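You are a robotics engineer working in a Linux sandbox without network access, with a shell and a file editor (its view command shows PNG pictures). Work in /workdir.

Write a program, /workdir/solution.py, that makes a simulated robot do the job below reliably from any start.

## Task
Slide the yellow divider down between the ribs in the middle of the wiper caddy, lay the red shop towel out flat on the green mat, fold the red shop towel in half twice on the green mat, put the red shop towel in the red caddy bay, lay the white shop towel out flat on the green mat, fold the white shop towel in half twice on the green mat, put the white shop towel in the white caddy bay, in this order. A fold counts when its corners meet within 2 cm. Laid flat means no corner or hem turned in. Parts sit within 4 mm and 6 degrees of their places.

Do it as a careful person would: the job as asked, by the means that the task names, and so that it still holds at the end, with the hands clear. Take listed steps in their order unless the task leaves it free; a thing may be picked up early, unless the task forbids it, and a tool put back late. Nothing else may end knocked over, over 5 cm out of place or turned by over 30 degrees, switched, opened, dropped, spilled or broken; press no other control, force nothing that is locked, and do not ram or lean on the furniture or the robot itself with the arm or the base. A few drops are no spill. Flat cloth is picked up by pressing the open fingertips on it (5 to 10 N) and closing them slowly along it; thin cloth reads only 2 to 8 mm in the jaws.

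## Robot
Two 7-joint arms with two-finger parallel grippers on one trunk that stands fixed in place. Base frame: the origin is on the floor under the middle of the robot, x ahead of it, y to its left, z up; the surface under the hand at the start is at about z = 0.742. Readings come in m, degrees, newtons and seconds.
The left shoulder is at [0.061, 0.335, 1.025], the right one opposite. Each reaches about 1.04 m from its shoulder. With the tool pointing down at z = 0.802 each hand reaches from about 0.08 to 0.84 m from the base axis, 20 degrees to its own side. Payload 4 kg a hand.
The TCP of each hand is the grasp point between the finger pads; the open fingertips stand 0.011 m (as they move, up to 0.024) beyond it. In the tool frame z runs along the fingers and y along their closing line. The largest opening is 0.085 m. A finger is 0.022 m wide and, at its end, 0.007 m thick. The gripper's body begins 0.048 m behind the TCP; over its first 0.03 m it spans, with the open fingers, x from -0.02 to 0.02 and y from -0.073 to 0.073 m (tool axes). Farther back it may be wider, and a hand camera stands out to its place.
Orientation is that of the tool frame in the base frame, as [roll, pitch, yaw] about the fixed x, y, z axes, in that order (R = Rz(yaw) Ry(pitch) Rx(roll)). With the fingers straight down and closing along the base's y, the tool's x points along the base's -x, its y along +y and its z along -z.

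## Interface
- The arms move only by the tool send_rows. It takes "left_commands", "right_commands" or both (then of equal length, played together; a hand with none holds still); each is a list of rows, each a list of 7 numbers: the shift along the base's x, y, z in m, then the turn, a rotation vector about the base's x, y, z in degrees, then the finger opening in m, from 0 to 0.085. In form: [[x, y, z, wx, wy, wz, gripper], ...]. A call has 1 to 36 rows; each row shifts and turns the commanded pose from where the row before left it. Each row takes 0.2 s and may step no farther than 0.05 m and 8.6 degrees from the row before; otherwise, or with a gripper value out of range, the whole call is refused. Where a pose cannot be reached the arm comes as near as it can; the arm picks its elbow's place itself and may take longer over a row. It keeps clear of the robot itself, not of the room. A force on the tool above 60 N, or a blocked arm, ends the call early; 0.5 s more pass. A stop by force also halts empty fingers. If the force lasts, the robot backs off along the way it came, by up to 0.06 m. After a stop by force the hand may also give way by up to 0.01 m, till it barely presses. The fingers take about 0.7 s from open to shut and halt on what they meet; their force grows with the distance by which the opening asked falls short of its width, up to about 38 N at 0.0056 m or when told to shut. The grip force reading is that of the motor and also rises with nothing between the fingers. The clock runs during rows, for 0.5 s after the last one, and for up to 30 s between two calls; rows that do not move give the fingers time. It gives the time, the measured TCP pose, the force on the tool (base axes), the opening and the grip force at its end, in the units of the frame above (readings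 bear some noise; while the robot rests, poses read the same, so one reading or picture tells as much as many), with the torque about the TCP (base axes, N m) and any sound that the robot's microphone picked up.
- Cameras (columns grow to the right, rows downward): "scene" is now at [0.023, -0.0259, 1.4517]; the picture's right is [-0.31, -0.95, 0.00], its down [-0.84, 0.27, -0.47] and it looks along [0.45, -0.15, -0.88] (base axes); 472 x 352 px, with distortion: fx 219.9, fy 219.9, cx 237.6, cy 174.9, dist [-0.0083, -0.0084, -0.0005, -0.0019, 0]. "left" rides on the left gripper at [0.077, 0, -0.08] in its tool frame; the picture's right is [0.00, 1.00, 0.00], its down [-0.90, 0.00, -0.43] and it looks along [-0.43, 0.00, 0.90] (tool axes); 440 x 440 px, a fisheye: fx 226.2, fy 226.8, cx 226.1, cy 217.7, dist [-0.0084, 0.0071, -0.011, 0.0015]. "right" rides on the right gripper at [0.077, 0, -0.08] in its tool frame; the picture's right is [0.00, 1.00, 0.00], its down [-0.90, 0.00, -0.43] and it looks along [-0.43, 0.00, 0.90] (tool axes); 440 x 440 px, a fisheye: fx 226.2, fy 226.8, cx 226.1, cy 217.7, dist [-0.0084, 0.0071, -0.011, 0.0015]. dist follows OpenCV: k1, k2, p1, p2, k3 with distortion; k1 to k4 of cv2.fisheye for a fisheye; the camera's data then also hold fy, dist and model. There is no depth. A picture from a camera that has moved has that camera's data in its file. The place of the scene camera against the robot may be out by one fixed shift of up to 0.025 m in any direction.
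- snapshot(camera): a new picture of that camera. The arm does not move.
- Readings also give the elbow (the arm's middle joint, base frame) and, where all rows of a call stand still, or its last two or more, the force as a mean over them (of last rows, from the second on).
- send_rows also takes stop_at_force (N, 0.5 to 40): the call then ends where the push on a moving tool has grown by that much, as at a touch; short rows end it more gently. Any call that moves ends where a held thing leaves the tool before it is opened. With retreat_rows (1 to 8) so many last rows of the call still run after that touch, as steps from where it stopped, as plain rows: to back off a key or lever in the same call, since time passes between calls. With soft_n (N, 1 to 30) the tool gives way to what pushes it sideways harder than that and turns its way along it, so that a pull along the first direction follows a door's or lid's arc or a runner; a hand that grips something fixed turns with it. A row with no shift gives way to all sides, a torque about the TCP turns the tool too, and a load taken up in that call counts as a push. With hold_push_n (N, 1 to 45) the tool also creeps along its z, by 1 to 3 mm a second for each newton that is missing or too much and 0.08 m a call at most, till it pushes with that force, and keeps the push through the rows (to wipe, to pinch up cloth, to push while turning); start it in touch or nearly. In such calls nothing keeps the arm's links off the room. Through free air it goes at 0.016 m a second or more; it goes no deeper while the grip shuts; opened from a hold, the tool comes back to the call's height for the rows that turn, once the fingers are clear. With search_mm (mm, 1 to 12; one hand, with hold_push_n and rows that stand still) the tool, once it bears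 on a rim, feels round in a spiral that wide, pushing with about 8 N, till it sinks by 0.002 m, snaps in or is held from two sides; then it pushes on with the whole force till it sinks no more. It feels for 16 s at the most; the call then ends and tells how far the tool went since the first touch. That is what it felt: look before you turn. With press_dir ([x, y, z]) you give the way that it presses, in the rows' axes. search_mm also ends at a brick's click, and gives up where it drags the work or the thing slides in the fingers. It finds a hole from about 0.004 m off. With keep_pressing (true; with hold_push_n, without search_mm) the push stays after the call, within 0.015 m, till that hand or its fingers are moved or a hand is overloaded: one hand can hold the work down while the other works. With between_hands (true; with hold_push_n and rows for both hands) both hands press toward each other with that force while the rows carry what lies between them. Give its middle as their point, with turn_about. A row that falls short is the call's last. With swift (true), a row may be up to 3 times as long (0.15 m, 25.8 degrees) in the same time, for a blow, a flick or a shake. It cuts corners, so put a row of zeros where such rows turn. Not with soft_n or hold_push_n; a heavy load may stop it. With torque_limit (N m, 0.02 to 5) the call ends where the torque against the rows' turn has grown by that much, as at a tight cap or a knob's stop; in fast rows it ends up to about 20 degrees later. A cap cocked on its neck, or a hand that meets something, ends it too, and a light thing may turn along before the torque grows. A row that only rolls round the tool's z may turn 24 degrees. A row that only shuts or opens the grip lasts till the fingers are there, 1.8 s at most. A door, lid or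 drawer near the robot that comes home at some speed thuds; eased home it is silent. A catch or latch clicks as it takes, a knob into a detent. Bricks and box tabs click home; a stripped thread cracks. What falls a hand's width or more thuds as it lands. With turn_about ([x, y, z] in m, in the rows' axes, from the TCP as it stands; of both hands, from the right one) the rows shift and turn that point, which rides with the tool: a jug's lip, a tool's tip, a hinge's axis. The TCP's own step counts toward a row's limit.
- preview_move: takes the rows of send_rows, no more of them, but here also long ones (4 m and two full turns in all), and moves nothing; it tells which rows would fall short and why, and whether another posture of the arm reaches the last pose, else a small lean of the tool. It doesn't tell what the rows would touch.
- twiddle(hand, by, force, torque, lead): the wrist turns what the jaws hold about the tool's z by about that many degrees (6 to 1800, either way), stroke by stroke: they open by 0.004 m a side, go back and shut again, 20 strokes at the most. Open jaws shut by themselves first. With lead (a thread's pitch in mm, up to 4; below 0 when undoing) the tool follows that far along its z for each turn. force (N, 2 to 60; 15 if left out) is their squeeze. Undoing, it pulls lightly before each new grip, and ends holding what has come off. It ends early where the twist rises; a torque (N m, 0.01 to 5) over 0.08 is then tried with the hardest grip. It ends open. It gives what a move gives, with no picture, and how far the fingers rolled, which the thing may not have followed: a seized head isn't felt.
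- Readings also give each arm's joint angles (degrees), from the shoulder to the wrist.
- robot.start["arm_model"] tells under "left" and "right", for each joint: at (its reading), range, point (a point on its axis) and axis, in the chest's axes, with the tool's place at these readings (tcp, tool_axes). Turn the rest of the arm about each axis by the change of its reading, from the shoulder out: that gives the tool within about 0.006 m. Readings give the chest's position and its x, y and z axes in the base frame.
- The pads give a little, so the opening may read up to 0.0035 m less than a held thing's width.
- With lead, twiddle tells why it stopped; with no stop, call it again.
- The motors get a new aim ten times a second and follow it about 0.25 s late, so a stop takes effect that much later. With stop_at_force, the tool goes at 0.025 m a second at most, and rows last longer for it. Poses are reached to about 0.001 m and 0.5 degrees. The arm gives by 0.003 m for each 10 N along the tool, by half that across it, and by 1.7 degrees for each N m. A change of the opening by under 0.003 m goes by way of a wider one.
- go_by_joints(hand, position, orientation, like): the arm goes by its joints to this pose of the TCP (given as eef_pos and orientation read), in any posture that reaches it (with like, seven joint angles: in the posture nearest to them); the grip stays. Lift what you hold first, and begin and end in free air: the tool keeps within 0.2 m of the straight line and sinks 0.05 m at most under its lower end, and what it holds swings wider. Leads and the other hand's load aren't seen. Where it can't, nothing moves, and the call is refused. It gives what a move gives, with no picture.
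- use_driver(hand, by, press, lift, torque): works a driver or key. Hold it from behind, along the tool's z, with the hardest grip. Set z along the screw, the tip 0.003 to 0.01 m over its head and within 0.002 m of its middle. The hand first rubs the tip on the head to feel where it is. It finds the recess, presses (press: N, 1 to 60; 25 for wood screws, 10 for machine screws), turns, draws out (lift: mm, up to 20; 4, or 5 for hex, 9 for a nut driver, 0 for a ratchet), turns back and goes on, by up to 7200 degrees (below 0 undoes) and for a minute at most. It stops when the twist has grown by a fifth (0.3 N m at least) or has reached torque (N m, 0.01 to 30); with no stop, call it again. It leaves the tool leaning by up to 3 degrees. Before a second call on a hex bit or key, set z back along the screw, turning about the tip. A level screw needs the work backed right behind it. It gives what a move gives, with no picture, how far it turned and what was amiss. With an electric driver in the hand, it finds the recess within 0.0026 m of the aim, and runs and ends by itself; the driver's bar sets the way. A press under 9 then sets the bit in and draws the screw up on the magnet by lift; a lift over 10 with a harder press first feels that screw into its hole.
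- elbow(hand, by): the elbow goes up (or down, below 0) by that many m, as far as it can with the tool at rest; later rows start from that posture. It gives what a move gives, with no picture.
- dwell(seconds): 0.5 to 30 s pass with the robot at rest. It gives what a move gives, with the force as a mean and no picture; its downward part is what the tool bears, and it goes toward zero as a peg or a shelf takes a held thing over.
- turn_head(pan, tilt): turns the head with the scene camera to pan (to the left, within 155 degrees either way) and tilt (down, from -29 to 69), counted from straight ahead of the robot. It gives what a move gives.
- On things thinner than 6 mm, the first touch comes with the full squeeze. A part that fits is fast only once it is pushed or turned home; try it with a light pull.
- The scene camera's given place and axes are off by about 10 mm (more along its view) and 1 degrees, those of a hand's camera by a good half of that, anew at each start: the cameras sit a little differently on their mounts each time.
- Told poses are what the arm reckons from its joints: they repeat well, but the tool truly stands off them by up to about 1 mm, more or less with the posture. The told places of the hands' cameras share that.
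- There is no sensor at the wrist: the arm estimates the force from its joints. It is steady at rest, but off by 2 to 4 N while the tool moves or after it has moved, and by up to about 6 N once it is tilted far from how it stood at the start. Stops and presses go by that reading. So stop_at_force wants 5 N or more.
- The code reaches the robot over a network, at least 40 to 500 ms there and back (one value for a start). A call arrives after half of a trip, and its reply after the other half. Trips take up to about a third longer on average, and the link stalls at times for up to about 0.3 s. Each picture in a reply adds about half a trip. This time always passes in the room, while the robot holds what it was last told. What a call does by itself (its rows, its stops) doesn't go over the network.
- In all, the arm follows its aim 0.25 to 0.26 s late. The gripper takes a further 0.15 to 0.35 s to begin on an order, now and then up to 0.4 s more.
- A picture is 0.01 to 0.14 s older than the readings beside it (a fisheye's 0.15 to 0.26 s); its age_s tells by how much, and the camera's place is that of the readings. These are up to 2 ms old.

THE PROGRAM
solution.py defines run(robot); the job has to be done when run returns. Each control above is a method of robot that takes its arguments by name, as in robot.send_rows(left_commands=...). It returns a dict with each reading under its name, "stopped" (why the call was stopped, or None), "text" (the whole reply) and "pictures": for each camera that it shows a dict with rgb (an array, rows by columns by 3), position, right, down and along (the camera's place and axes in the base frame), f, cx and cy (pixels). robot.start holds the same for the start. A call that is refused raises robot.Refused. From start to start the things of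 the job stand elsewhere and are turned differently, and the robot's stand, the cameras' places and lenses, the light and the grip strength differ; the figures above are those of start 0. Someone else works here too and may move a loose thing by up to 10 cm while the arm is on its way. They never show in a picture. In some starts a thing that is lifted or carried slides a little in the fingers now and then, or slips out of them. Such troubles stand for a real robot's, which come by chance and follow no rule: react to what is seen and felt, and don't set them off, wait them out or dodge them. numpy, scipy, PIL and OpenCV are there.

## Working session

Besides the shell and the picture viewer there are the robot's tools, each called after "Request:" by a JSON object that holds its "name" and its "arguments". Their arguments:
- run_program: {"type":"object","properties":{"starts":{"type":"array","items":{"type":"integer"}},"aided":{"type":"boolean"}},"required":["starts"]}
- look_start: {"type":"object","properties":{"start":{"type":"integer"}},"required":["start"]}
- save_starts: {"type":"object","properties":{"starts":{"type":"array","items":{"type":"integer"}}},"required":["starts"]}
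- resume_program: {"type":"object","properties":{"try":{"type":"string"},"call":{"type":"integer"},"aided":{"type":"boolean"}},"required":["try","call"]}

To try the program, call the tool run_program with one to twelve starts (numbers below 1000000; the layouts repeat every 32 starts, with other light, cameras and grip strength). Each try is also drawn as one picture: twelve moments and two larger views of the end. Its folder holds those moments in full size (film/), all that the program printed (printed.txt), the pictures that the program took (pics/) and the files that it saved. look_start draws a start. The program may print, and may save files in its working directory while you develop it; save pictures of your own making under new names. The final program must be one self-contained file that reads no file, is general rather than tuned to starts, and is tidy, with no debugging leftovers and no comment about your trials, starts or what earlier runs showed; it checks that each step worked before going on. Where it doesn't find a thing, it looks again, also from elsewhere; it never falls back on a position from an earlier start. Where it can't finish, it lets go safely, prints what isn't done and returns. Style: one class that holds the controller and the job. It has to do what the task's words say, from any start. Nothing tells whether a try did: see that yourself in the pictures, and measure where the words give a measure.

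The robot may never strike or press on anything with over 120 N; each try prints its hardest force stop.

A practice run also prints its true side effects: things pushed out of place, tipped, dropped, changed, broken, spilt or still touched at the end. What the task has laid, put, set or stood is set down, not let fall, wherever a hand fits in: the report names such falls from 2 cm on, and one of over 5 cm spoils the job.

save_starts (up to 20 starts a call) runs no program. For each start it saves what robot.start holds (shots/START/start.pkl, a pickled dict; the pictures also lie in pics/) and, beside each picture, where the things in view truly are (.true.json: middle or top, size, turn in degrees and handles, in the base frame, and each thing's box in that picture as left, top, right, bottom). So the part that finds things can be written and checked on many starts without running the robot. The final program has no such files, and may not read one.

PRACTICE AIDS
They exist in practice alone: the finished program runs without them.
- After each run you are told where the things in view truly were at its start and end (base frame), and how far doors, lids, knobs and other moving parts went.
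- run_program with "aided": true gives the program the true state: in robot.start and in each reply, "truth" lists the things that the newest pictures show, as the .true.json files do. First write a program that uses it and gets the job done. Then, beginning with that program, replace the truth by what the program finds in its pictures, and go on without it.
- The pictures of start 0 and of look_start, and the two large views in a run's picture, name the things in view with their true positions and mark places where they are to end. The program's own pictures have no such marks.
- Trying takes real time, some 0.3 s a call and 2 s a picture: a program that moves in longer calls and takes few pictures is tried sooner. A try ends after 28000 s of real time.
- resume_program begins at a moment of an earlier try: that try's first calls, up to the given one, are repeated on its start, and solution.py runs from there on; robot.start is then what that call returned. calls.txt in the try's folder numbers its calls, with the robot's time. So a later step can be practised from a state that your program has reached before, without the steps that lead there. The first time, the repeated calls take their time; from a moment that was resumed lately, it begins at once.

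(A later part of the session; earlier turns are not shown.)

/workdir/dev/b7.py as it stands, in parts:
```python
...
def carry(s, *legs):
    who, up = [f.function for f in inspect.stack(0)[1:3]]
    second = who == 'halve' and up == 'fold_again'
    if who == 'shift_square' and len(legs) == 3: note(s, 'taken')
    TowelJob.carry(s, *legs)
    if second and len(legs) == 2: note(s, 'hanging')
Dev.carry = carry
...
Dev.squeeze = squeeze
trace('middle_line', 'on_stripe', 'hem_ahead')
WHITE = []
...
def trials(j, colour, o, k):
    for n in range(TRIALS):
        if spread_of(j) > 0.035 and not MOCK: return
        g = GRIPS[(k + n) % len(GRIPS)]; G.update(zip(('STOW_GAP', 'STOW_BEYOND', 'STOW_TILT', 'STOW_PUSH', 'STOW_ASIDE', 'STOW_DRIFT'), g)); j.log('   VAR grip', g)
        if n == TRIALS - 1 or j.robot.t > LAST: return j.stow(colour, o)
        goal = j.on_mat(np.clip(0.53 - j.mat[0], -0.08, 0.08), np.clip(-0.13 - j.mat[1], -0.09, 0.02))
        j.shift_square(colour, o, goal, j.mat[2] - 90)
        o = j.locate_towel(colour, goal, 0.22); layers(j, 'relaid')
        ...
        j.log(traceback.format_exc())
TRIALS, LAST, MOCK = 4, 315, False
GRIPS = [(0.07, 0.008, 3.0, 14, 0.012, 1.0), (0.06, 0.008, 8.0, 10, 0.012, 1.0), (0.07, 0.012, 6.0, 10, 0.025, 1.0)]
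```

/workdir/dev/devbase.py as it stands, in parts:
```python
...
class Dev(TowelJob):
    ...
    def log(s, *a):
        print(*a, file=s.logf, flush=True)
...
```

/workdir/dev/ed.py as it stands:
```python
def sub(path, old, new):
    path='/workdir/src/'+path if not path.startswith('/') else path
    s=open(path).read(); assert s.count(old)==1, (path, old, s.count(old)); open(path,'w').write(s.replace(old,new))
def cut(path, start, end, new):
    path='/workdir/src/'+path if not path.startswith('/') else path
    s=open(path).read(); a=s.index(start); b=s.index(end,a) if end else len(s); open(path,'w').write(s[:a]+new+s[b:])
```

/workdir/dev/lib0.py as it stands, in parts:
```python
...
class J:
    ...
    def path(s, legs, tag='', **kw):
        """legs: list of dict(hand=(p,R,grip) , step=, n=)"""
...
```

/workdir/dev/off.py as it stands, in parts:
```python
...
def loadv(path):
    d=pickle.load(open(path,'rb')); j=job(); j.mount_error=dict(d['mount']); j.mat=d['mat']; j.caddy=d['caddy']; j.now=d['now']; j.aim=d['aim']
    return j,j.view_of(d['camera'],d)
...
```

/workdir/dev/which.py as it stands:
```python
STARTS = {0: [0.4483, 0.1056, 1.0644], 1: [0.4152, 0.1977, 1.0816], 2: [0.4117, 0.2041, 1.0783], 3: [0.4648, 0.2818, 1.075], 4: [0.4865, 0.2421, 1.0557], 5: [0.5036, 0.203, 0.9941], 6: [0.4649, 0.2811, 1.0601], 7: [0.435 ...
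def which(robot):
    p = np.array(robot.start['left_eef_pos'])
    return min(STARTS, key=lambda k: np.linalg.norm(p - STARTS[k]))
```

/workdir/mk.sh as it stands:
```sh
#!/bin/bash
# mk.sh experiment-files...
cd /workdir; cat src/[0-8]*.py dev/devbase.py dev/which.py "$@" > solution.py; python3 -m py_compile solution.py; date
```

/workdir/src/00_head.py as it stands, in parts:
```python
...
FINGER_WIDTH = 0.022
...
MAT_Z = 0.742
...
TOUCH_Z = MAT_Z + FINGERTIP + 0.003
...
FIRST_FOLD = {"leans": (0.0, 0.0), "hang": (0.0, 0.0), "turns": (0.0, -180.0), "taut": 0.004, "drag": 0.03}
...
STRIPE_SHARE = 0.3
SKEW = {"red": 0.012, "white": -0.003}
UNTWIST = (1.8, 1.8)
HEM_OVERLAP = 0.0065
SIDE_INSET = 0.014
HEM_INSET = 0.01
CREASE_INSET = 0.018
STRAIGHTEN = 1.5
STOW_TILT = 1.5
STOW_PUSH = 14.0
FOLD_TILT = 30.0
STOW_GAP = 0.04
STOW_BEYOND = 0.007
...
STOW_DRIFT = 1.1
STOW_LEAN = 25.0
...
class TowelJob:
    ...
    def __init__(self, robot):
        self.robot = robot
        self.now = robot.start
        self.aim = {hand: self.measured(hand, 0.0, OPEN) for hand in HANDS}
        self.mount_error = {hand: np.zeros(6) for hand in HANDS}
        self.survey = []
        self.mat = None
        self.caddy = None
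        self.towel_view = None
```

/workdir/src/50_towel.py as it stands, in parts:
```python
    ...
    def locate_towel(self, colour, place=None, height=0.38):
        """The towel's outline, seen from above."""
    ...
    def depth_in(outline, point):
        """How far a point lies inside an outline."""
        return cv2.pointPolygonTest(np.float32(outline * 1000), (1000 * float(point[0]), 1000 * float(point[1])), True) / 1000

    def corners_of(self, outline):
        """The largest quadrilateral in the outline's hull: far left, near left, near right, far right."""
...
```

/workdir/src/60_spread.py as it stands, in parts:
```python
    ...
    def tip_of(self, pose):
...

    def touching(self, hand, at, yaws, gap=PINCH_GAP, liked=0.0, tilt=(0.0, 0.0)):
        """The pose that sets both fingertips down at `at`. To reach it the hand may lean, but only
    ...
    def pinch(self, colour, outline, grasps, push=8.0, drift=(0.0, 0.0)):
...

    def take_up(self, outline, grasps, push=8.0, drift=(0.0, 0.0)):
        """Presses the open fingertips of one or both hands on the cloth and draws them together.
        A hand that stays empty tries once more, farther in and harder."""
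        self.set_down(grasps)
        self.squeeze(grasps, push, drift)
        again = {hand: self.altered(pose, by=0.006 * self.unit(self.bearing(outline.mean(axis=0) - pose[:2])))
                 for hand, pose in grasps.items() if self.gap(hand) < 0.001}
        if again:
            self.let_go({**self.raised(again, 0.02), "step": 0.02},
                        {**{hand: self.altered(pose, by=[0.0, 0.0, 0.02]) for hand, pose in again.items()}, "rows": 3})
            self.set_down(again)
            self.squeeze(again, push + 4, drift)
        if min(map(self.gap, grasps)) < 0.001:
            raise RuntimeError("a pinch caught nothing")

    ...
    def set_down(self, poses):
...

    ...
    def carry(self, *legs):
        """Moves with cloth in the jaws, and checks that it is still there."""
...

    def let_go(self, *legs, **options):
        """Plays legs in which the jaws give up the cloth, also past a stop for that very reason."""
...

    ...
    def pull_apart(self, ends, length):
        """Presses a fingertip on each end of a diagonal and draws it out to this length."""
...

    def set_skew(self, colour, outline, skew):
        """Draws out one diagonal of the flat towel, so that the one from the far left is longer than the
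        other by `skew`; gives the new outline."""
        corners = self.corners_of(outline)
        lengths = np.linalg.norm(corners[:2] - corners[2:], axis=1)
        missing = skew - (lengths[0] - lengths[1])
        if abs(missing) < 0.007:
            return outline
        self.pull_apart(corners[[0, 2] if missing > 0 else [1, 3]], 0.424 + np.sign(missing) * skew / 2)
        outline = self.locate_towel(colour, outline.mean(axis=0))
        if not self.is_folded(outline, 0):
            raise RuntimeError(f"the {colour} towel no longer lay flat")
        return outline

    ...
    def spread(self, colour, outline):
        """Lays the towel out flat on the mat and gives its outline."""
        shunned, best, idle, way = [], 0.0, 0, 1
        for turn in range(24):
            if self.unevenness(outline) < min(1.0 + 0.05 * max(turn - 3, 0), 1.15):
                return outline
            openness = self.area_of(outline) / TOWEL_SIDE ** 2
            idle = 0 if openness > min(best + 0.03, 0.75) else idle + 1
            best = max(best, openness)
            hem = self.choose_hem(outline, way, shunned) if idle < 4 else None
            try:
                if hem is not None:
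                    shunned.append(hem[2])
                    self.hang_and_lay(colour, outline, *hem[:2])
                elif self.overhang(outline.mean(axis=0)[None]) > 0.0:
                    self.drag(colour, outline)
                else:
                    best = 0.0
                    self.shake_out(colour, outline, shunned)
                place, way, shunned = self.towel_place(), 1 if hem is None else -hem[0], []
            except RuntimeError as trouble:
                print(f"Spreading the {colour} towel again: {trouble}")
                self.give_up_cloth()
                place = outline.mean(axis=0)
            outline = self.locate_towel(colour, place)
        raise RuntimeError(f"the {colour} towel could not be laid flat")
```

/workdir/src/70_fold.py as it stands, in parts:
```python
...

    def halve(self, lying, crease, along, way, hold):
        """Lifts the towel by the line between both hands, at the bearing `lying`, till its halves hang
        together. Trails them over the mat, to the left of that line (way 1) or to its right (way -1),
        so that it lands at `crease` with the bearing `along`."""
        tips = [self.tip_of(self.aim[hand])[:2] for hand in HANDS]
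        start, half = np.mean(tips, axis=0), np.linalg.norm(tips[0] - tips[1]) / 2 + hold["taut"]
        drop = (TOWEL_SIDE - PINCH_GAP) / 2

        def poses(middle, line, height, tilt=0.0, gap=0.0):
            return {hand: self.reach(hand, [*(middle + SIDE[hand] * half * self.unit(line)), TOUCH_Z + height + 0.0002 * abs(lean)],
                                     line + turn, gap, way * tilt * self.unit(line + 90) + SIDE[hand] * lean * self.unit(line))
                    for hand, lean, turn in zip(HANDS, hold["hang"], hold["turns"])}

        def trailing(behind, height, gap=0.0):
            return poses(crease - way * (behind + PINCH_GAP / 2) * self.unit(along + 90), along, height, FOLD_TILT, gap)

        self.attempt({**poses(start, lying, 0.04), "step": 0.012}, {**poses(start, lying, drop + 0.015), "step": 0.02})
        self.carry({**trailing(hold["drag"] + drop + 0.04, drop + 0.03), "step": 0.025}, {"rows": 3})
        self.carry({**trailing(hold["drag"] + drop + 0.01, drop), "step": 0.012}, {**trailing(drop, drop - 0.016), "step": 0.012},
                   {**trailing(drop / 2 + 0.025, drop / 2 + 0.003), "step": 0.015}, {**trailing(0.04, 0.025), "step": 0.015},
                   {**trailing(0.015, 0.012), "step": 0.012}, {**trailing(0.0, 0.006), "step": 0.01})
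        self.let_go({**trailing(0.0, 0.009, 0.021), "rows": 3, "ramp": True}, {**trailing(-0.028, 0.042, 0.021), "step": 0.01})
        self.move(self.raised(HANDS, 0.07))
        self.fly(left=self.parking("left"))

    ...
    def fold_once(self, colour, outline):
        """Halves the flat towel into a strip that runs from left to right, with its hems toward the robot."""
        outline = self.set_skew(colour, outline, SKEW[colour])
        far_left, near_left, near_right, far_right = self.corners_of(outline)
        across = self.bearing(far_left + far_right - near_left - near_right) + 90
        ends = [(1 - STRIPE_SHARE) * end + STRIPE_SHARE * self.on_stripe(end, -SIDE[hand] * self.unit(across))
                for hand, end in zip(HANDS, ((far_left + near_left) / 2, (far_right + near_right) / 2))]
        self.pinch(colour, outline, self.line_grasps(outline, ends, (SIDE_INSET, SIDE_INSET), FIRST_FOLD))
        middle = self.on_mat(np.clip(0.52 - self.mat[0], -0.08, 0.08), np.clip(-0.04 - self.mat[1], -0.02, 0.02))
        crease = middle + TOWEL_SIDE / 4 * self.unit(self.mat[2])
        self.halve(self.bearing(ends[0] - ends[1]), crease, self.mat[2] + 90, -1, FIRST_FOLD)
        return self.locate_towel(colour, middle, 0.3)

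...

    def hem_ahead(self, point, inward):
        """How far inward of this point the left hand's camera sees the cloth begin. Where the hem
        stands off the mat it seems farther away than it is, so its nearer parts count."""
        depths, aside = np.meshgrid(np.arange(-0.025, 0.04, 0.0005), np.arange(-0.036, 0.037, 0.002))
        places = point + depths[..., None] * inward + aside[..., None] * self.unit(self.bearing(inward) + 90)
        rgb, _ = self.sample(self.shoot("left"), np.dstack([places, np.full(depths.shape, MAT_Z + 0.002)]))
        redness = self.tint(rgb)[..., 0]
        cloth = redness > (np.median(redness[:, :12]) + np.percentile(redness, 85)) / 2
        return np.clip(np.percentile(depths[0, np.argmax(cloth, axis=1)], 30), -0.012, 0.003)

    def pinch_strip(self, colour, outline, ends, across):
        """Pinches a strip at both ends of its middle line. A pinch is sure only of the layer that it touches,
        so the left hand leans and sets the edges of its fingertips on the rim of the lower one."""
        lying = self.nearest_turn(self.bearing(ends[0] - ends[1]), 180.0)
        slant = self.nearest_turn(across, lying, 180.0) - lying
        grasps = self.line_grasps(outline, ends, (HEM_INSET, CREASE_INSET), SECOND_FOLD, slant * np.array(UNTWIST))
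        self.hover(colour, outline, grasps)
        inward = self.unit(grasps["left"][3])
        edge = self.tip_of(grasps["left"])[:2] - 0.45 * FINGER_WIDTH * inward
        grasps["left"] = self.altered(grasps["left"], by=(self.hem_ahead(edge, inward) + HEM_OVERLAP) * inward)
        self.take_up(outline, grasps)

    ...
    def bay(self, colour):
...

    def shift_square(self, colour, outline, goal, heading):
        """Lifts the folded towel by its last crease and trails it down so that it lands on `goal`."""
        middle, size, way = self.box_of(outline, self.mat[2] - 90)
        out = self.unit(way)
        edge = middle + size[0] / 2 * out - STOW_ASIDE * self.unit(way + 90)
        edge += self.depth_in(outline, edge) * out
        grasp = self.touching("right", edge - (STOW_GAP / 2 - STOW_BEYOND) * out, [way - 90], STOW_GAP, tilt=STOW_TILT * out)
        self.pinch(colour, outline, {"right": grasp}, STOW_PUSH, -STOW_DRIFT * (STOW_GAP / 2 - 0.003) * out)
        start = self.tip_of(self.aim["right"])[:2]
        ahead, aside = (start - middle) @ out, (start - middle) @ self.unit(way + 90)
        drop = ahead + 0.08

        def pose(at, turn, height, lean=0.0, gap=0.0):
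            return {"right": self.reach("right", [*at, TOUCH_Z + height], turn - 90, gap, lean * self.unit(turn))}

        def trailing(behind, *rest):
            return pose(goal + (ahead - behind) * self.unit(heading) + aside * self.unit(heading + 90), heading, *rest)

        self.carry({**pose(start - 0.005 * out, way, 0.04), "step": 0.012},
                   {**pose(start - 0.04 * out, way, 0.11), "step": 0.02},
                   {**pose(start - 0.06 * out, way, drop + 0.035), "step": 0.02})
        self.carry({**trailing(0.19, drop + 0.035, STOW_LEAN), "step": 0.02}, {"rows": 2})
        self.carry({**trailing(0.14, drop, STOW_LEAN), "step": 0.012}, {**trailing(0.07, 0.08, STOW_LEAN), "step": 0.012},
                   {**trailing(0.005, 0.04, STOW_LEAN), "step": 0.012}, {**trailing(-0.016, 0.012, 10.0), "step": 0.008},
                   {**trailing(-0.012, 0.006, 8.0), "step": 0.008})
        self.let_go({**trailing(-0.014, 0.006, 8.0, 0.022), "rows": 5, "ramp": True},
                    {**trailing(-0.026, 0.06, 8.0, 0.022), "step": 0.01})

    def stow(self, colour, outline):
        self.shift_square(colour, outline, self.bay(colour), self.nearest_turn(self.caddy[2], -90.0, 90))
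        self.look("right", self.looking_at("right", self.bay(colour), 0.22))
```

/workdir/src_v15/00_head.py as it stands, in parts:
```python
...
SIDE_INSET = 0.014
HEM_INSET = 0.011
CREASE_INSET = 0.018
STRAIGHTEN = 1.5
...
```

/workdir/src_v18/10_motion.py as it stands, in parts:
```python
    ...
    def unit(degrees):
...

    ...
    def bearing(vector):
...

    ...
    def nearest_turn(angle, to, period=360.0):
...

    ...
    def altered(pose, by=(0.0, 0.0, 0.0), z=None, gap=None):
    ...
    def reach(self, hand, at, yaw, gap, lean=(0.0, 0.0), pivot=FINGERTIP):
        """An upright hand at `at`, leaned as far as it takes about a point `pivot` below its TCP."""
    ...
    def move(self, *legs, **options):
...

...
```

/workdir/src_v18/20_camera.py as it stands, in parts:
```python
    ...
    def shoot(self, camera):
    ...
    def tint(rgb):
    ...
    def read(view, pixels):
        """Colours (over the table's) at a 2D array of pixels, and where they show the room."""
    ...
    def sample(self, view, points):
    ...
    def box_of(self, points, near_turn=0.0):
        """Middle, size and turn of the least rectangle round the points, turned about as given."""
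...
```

View /workdir/pics/m2.png

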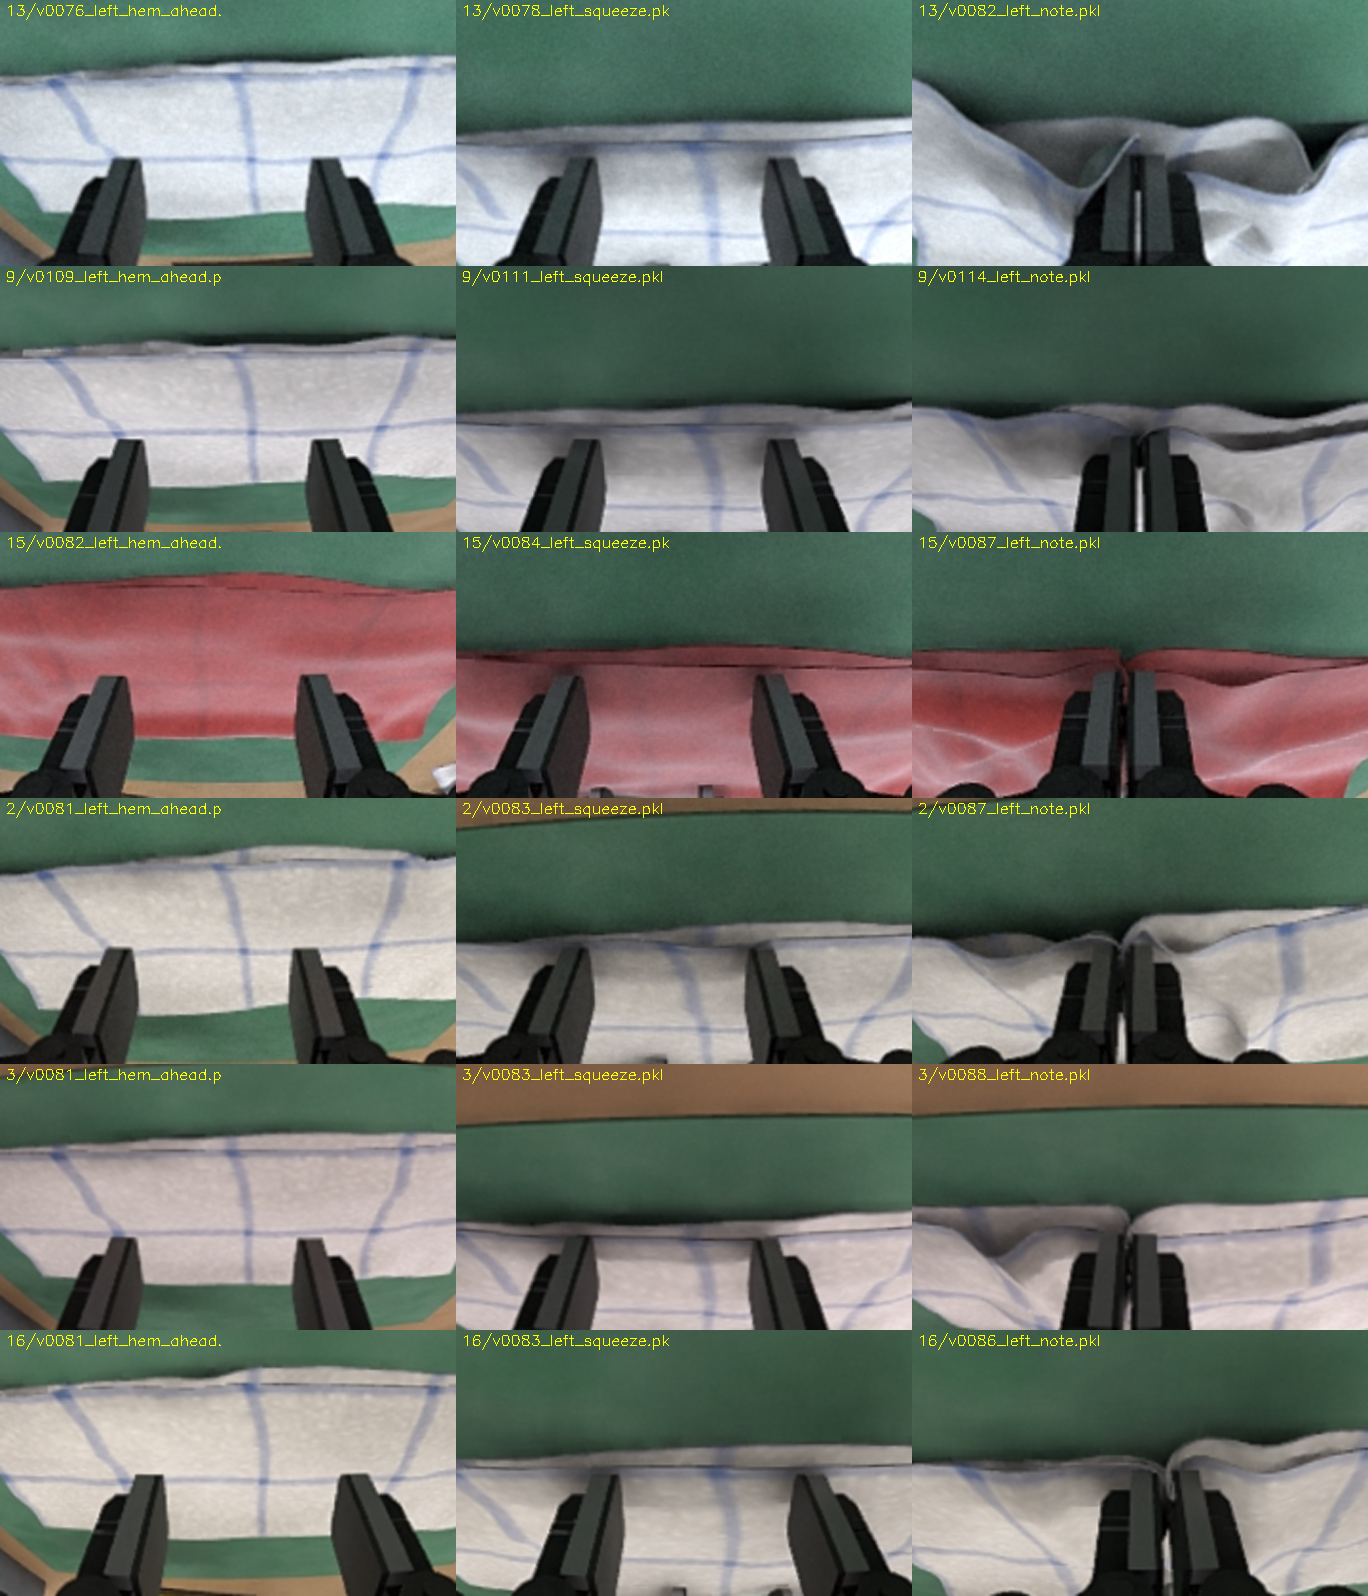

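```bash
cd /workdir && cat dev/off.py | head -30; cat > /tmp/h.py <<'E'
import sys; sys.path.insert(0,'/workdir/dev')
from off import *
import re
for b in ('091','095'):
  for d in sorted(glob.glob('runs/%s_*'%b)):
    fs=sorted(glob.glob(d+'/*left_squeeze.pkl'))
    if not fs: continue
    j,v=loadv(fs[0]); j.aim=v['aim']; g=v['aim']['left']
    inward=j.unit(g[3]); point=j.tip_of(g)[:2]-0.45*FINGER_WIDTH*inward
    depths, aside = np.meshgrid(np.arange(-0.03, 0.012, 0.0005), np.arange(-0.03, 0.031, 0.002))
    places = point + depths[..., None] * inward + aside[..., None] * j.unit(j.bearing(inward) + 90)
    rgb, _ = j.sample(v, np.dstack([places, np.full(depths.shape, MAT_Z + 0.002)]))
    red = j.tint(rgb)[..., 0]
    cloth = red > (np.median(red[:, :12]) + np.percentile(red, 85)) / 2
    e=1000*depths[0, np.argmax(cloth, axis=1)]
    L=open(d+'/log.txt').read()
    print(d[5:], e[::3], 'med %.1f'%np.median(e), re.findall(r'PHASE F2 max (\d+)',L), re.findall(r'PHASE pinched.*gap (.*)',L))
E
python3 /tmp/h.py
```

```text
"""Offline access to the job class."""
import glob, pickle, sys, numpy as np, cv2
np.set_printoptions(precision=4, suppress=True, linewidth=200)
ns={}
exec(compile(''.join(open(f).read() for f in sorted(glob.glob('/workdir/src/[0-8]*.py'))),'src','exec'),ns)
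globals().update({k:v for k,v in ns.items() if not k.startswith('__')})
class R: pass
def job(start=0):
    r=R(); r.start=pickle.load(open(f'/workdir/shots/{start}/start.pkl','rb')); return TowelJob(r)
def loadv(path):
    d=pickle.load(open(path,'rb')); j=job(); j.mount_error=dict(d['mount']); j.mat=d['mat']; j.caddy=d['caddy']; j.now=d['now']; j.aim=d['aim']
    return j,j.view_of(d['camera'],d)
def sheet(ims,cols,size=None,out='/workdir/pics/m.png',labels=None):
    ims=[np.clip(i,0,255).astype(np.uint8) for i in ims]
    if size: ims=[cv2.resize(i,(size,int(size*i.shape[0]/i.shape[1])),interpolation=cv2.INTER_AREA if i.shape[1]>size else cv2.INTER_CUBIC) for i in ims]
    h=max(i.shape[0] for i in ims); w=max(i.shape[1] for i in ims)
    W=np.zeros((h*((len(ims)+cols-1)//cols),w*cols,3),np.uint8)
    for k,i in enumerate(ims):
        i=np.ascontiguousarray(i)
        if labels: cv2.putText(i,str(labels[k]),(2,12),0,0.42,(255,255,0),1,cv2.LINE_AA)
        W[h*(k//cols):h*(k//cols)+i.shape[0],w*(k%cols):w*(k%cols)+i.shape[1]]=i
    cv2.imwrite(out,W[:,:,::-1])
095_start0 [-3.  -3.  -3.5 -3.5 -4.  -5.  -5.5 -5.  -5.  -4.5 -4.5] med -4.5 ['14'] ['2.1 2.1']
095_start1 [ 0.   0.5 -0.5 -2.  -3.5 -3.5 -3.  -2.  -2.  -1.5 -0.5] med -2.0 ['31'] ['2.0 2.3']
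095_start13 [ -7.5  -8.5  -9.   -9.  -10.  -10.5 -11.5 -11.  -11.5 -11.  -11. ] med -10.5 ['69'] ['0.8 1.9', '2.4 1.9']
095_start14 [-0.5 -1.5 -1.5 -2.  -3.  -4.  -4.5 -5.5 -5.5 -5.5 -5. ] med -4.0 ['29'] ['2.0 1.5']
095_start15 [-7.5 -8.  -8.  -8.  -8.5 -8.5 -9.5 -9.5 -9.  -8.5 -8. ] med -8.5 ['166'] ['2.0 1.5']
095_start16 [-3.  -4.5 -5.  -6.  -7.  -7.5 -7.5 -8.5 -8.5 -8.5 -8.5] med -7.5 ['20'] ['3.5 3.3']
095_start17 [-3.  -3.  -2.5 -3.5 -4.5 -6.  -6.  -6.  -5.5 -5.  -4.5] med -5.0 ['18'] ['2.5 2.1']
095_start2 [ 0.  -1.5 -1.5 -3.  -3.5 -4.5 -6.  -6.  -7.  -7.5 -7.5] med -4.5 ['48'] ['2.9 2.3']
095_start3 [-2.  -2.5 -2.5 -2.5 -2.  -2.5 -2.5 -3.5 -4.  -4.5 -4.5] med -2.5 ['23'] ['2.4 1.6']
095_start5 [-2.  -2.  -2.5 -3.  -4.  -5.5 -6.5 -7.  -7.  -6.5 -5.5] med -5.5 ['30'] ['3.1 2.0']
095_start7 [-3.  -3.  -3.5 -4.5 -6.  -7.  -7.5 -7.  -7.  -6.5 -5.5] med -6.0 ['17'] ['2.3 1.9']
095_start9 [-11.  -11.  -11.  -11.  -11.  -12.  -12.5 -13.  -13.  -12.5 -11.5] med -12.0 ['84'] ['1.6 1.9']
```

```bash
cd /workdir && cp -r src src_v19 && cat dev/ed.py && cat > /tmp/e.py <<'E'
import sys; sys.path.insert(0,'/workdir/dev')
from ed import *
sub('00_head.py','SKEW = {"red": 0.012, "white": -0.003}\n','SKEW = 0.009\nVEER = 4.0\n')
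sub('00_head.py','HEM_OVERLAP = 0.0065','HEM_OVERLAP = 0.0045')
sub('00_head.py','HEM_INSET = 0.01\n','HEM_INSET = 0.011\n')
sub('00_head.py','        self.towel_view = None\n','        self.towel_view = None\n        self.bias = 1.0\n')
sub('60_spread.py','''            outline = self.locate_towel(colour, place)
        raise''','''            outline = self.locate_towel(colour, place)
            self.bias = np.sign(self.skew_of(outline))
        raise''')
cut('60_spread.py','    def set_skew(','        outline = self.locate_towel(colour, outline.mean(axis=0))','''    def skew_of(self, outline):
        """How much longer the diagonal from the far left corner is than the other one."""
        corners = self.corners_of(outline)
        return np.linalg.norm(corners[0] - corners[2]) - np.linalg.norm(corners[1] - corners[3])

    def set_skew(self, colour, outline, skew):
        """Draws out one diagonal of the flat towel till it has this skew, and gives the new outline."""
        missing = skew - self.skew_of(outline)
        if abs(missing) < 0.005:
            return outline
        self.pull_apart(self.corners_of(outline)[[0, 2] if missing > 0 else [1, 3]], 0.424 + np.sign(missing) * skew / 2)
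''')
sub('70_fold.py','def halve(self, lying, crease, along, way, hold):','def halve(self, lying, crease, along, way, hold, veer=0.0):')
sub('70_fold.py','* self.unit(along + 90), along, height, FOLD_TILT, gap)','* self.unit(along + 90 + veer), along, height, FOLD_TILT, gap)')
sub('70_fold.py','SKEW[colour])','-self.bias * SKEW)')
sub('70_fold.py','self.mat[2] + 90, -1, FIRST_FOLD)','self.mat[2] + 90, -1, FIRST_FOLD, -self.bias * VEER)')
cut('70_fold.py','    def hem_ahead(','    def pinch_strip(','''    def hem_overlap(self, pose):
        """How far inside the hem the left hand's camera sees the edges of its fingertips stand."""
        depths, aside = np.meshgrid(np.arange(0.03, -0.012, -0.0005), np.arange(-0.03, 0.031, 0.002))
        places = (self.tip_of(pose)[:2] - (depths[..., None] + 0.45 * FINGER_WIDTH) * self.unit(pose[3])
                  + aside[..., None] * self.unit(pose[3] + 90))
        rgb, _ = self.sample(self.shoot("left"), np.dstack([places, np.full(depths.shape, MAT_Z + 0.002)]))
        redness = self.tint(rgb)[..., 0]
        cloth = redness > (np.median(redness[:, :12]) + np.percentile(redness, 85)) / 2
        return np.median(depths[0, np.argmax(cloth, axis=1)])

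''')
cut('70_fold.py','        inward = self.unit(grasps["left"][3])','        self.take_up(outline, grasps)','''        self.set_down(grasps)
        self.move({**grasps, "rows": 1})
        missing = np.clip(HEM_OVERLAP - self.hem_overlap(grasps["left"]), -0.008, 0.008)
        grasps["left"] = self.altered(grasps["left"], by=missing * self.unit(grasps["left"][3]))
''')
cut('70_fold.py','    def shift_square(','    def stow(','''    def shift_square(self, colour, outline, goal, heading):
        """Lifts the folded towel by the corner where both creases meet, so that its loose corners hang
        together below, and trails it down toward `heading` so that it lands on `goal`."""
        middle, size, turn = self.box_of(outline, self.mat[2])
        corner = middle + size[0] / 2 * self.unit(turn) + size[1] / 2 * self.unit(turn - 90)
        way, out = turn - 45, self.unit(turn - 45)
        line = corner - np.arange(0.0, 0.04, 0.001)[:, None] * out
        tip = line[np.argmax([self.depth_in(outline, point) > 0.002 for point in line])]
        grasp = self.touching("right", tip - (STOW_GAP / 2 - STOW_BEYOND) * out, [way - 90], STOW_GAP, tilt=STOW_TILT * out)
        self.pinch(colour, outline, {"right": grasp}, STOW_PUSH, -STOW_DRIFT * (STOW_GAP / 2 - 0.003) * out)
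        start = self.tip_of(self.aim["right"])[:2]
        ahead = (start - corner) @ out + 0.11
        drop = ahead + 0.108

        def pose(at, turn, height, lean=0.0, gap=0.0):
            return {"right": self.reach("right", [*at, TOUCH_Z + height], turn - 90, gap, lean * self.unit(turn))}

        def trailing(behind, *rest):
            return pose(goal + (ahead - behind) * self.unit(heading), heading, *rest)

        self.carry({**pose(start - 0.005 * out, way, 0.04), "step": 0.012},
                   {**pose(start - 0.04 * out, way, 0.11), "step": 0.02},
                   {**pose(start - 0.1 * out, way, drop + 0.035), "step": 0.02})
        self.carry({**trailing(0.25, drop + 0.04, STOW_LEAN), "step": 0.02}, {"rows": 2})
        self.carry({**trailing(0.195, drop + 0.015, STOW_LEAN), "step": 0.012}, {**trailing(0.1, 0.115, STOW_LEAN), "step": 0.012},
                   {**trailing(0.015, 0.04, STOW_LEAN), "step": 0.012}, {**trailing(-0.008, 0.012, 8.0), "step": 0.008},
                   {**trailing(-0.006, 0.006, 5.0), "step": 0.008})
        self.let_go({**trailing(-0.006, 0.006, 5.0, 0.022), "rows": 5, "ramp": True},
                    {**trailing(-0.014, 0.06, 5.0, 0.022), "step": 0.01})

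''')
sub('70_fold.py','''        self.shift_square(colour, outline, self.bay(colour), self.nearest_turn(self.caddy[2], -90.0, 90))
''','''        heading = self.nearest_turn(self.caddy[2] + 45, self.bearing(self.caddy[:2] - self.bay(colour) + [0.0, -0.1]), 90)
        self.shift_square(colour, outline, self.bay(colour) + 0.004 * self.unit(self.bearing(self.bay(colour) - self.caddy[:2])), heading)
''')
E
python3 /tmp/e.py && sed -i "s/trace('middle_line', 'on_stripe', 'hem_ahead')/trace('middle_line', 'on_stripe', 'hem_overlap', 'skew_of')/; s/if spread_of(j) > 0.035 and not MOCK/if spread_of(j) > 0.06 and not MOCK/; s/j.shift_square(colour, o, goal, j.mat\[2\] - 90)/j.shift_square(colour, o, goal, j.mat[2] - 45)/; s/^TRIALS, LAST, MOCK = 4, 315/TRIALS, LAST, MOCK = 2, 300/" dev/b7.py && sed -i "s/^GRIPS = .*/GRIPS = [(0.04, 0.007, 1.5, 14, 0.0, 1.1), (0.05, 0.007, 3.0, 12, 0.0, 1.0), (0.04, 0.004, 1.5, 10, 0.0, 0.3)]/; s/    if second and len(legs) == 2: note(s, 'hanging')/    if second and len(legs) == 2: note(s, 'hanging')\n    if who == 'shift_square' and len(legs) == 3: note(s, 'lifted')/" dev/b7.py && cat > dev/var.py <<'E'
BATCH = [0,1,7,15,17,23,2,3,14,5,13,16]
WHITE = [2,3,14,5,13,16]
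VARY = dict(VEER=(1, [3.5, 7.0]))
E
cat dev/e73.py dev/args.py; cat /tmp/m.py; ./mk.sh dev/state.py dev/b4.py dev/b7.py dev/e73.py dev/args.py /tmp/m.py && python3 dev/mock.py runs/070_start1/v0078* | tail -30
```

```text
def sub(path, old, new):
    path='/workdir/src/'+path if not path.startswith('/') else path
    s=open(path).read(); assert s.count(old)==1, (path, old, s.count(old)); open(path,'w').write(s.replace(old,new))
def cut(path, start, end, new):
    path='/workdir/src/'+path if not path.startswith('/') else path
    s=open(path).read(); a=s.index(start); b=s.index(end,a) if end else len(s); open(path,'w').write(s[:a]+new+s[b:])

def run(robot):
    j = resumed(robot); j.colour = colour = COLOUR
    try:
        j.towel_view = j.shoot('right'); o = j.towel_in(j.towel_view, colour); layers(j, 'flat')
        trials(j, colour, j.fold_again(colour, j.fold_once(colour, o)), 0)
    except Exception:
        j.log(traceback.format_exc())
COLOUR='red'
MOCK=True
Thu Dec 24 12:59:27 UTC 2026
12
mock time 119
```

```bash
cd /workdir && grep -v '^\[' log.txt | cut -c1-170 | tail -30; grep 'shift_square\|pinch_strip' log.txt | cut -c1-150 | tail; ./mk.sh dev/b4.py dev/b7.py dev/var.py
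```

```text
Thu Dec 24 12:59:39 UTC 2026grep: log.txt: No such file or directory
grep: log.txt: No such file or directory
```

```bash
cd /workdir && cat dev/mock.py | head -60; ls -t /tmp/*/log.txt /tmp/log.txt 2>/dev/null | head -3
```

```text
"""Smoke test: python3 dev/mock.py view.pkl  (plays solution.py against a robot that follows its rows and always shows that picture)"""
import sys, pickle, os, copy, numpy as np
from scipy.spatial.transform import Rotation as R
v = pickle.load(open(sys.argv[1], 'rb'))
class Mock:
    class Refused(Exception): pass
    def __init__(s):
        s.now = copy.deepcopy(v['now']); s.now.update(text='', stopped=None, truth=list(v['truth'].values())); s.start = s.reply()
    def reply(s, **k): return dict(copy.deepcopy(s.now), **k)
    def send_rows(s, **k):
        for h in ('left', 'right'):
            rows = k.get(h + '_commands', [])
            assert len(rows) <= 36
            for r in rows:
                assert np.linalg.norm(r[:3]) <= 0.05 and np.linalg.norm(r[3:6]) <= 8.6 and 0 <= r[6] <= 0.085, r
                s.now[h + '_eef_pos'] = list(np.add(s.now[h + '_eef_pos'], r[:3]))
                s.now[h + '_orientation'] = list((R.from_rotvec(r[3:6], degrees=True) * R.from_euler('xyz', s.now[h + '_orientation'], degrees=True)).as_euler('xyz', degrees=True))
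                s.now[h + '_finger_gap'] = max(r[6], 0.003); s.now[h + '_grasp_force'] = 30.0 if r[6] < 0.004 else 0.0
        s.now['t'] += 0.5 + 0.2 * max(len(k.get(h + '_commands', [])) for h in ('left', 'right'))
        return s.reply()
    def snapshot(s, camera): return s.reply(pictures={camera: {k: v[k] for k in ('rgb', 'position', 'right', 'down', 'along', 'f', 'fy', 'cx', 'cy', 'dist', 'model')}})
    def dwell(s, **k): return s.reply()
    def go_by_joints(s, hand, position, orientation, like):
        s.now[hand + '_eef_pos'], s.now[hand + '_orientation'] = position, orientation
        return s.reply()
ns = {}; src = open('/workdir/solution.py').read(); os.makedirs('/tmp/mock', exist_ok=True); os.chdir('/tmp/mock')
exec(compile(src, 'solution.py', 'exec'), ns)
m = Mock(); ns['run'](m); print('mock time', round(m.now['t'] - v['now']['t']))
if os.path.exists('log.txt'): os.system("grep -A12 Traceback log.txt | cut -c1-160; grep -c PHASE log.txt; rm -f *")
```

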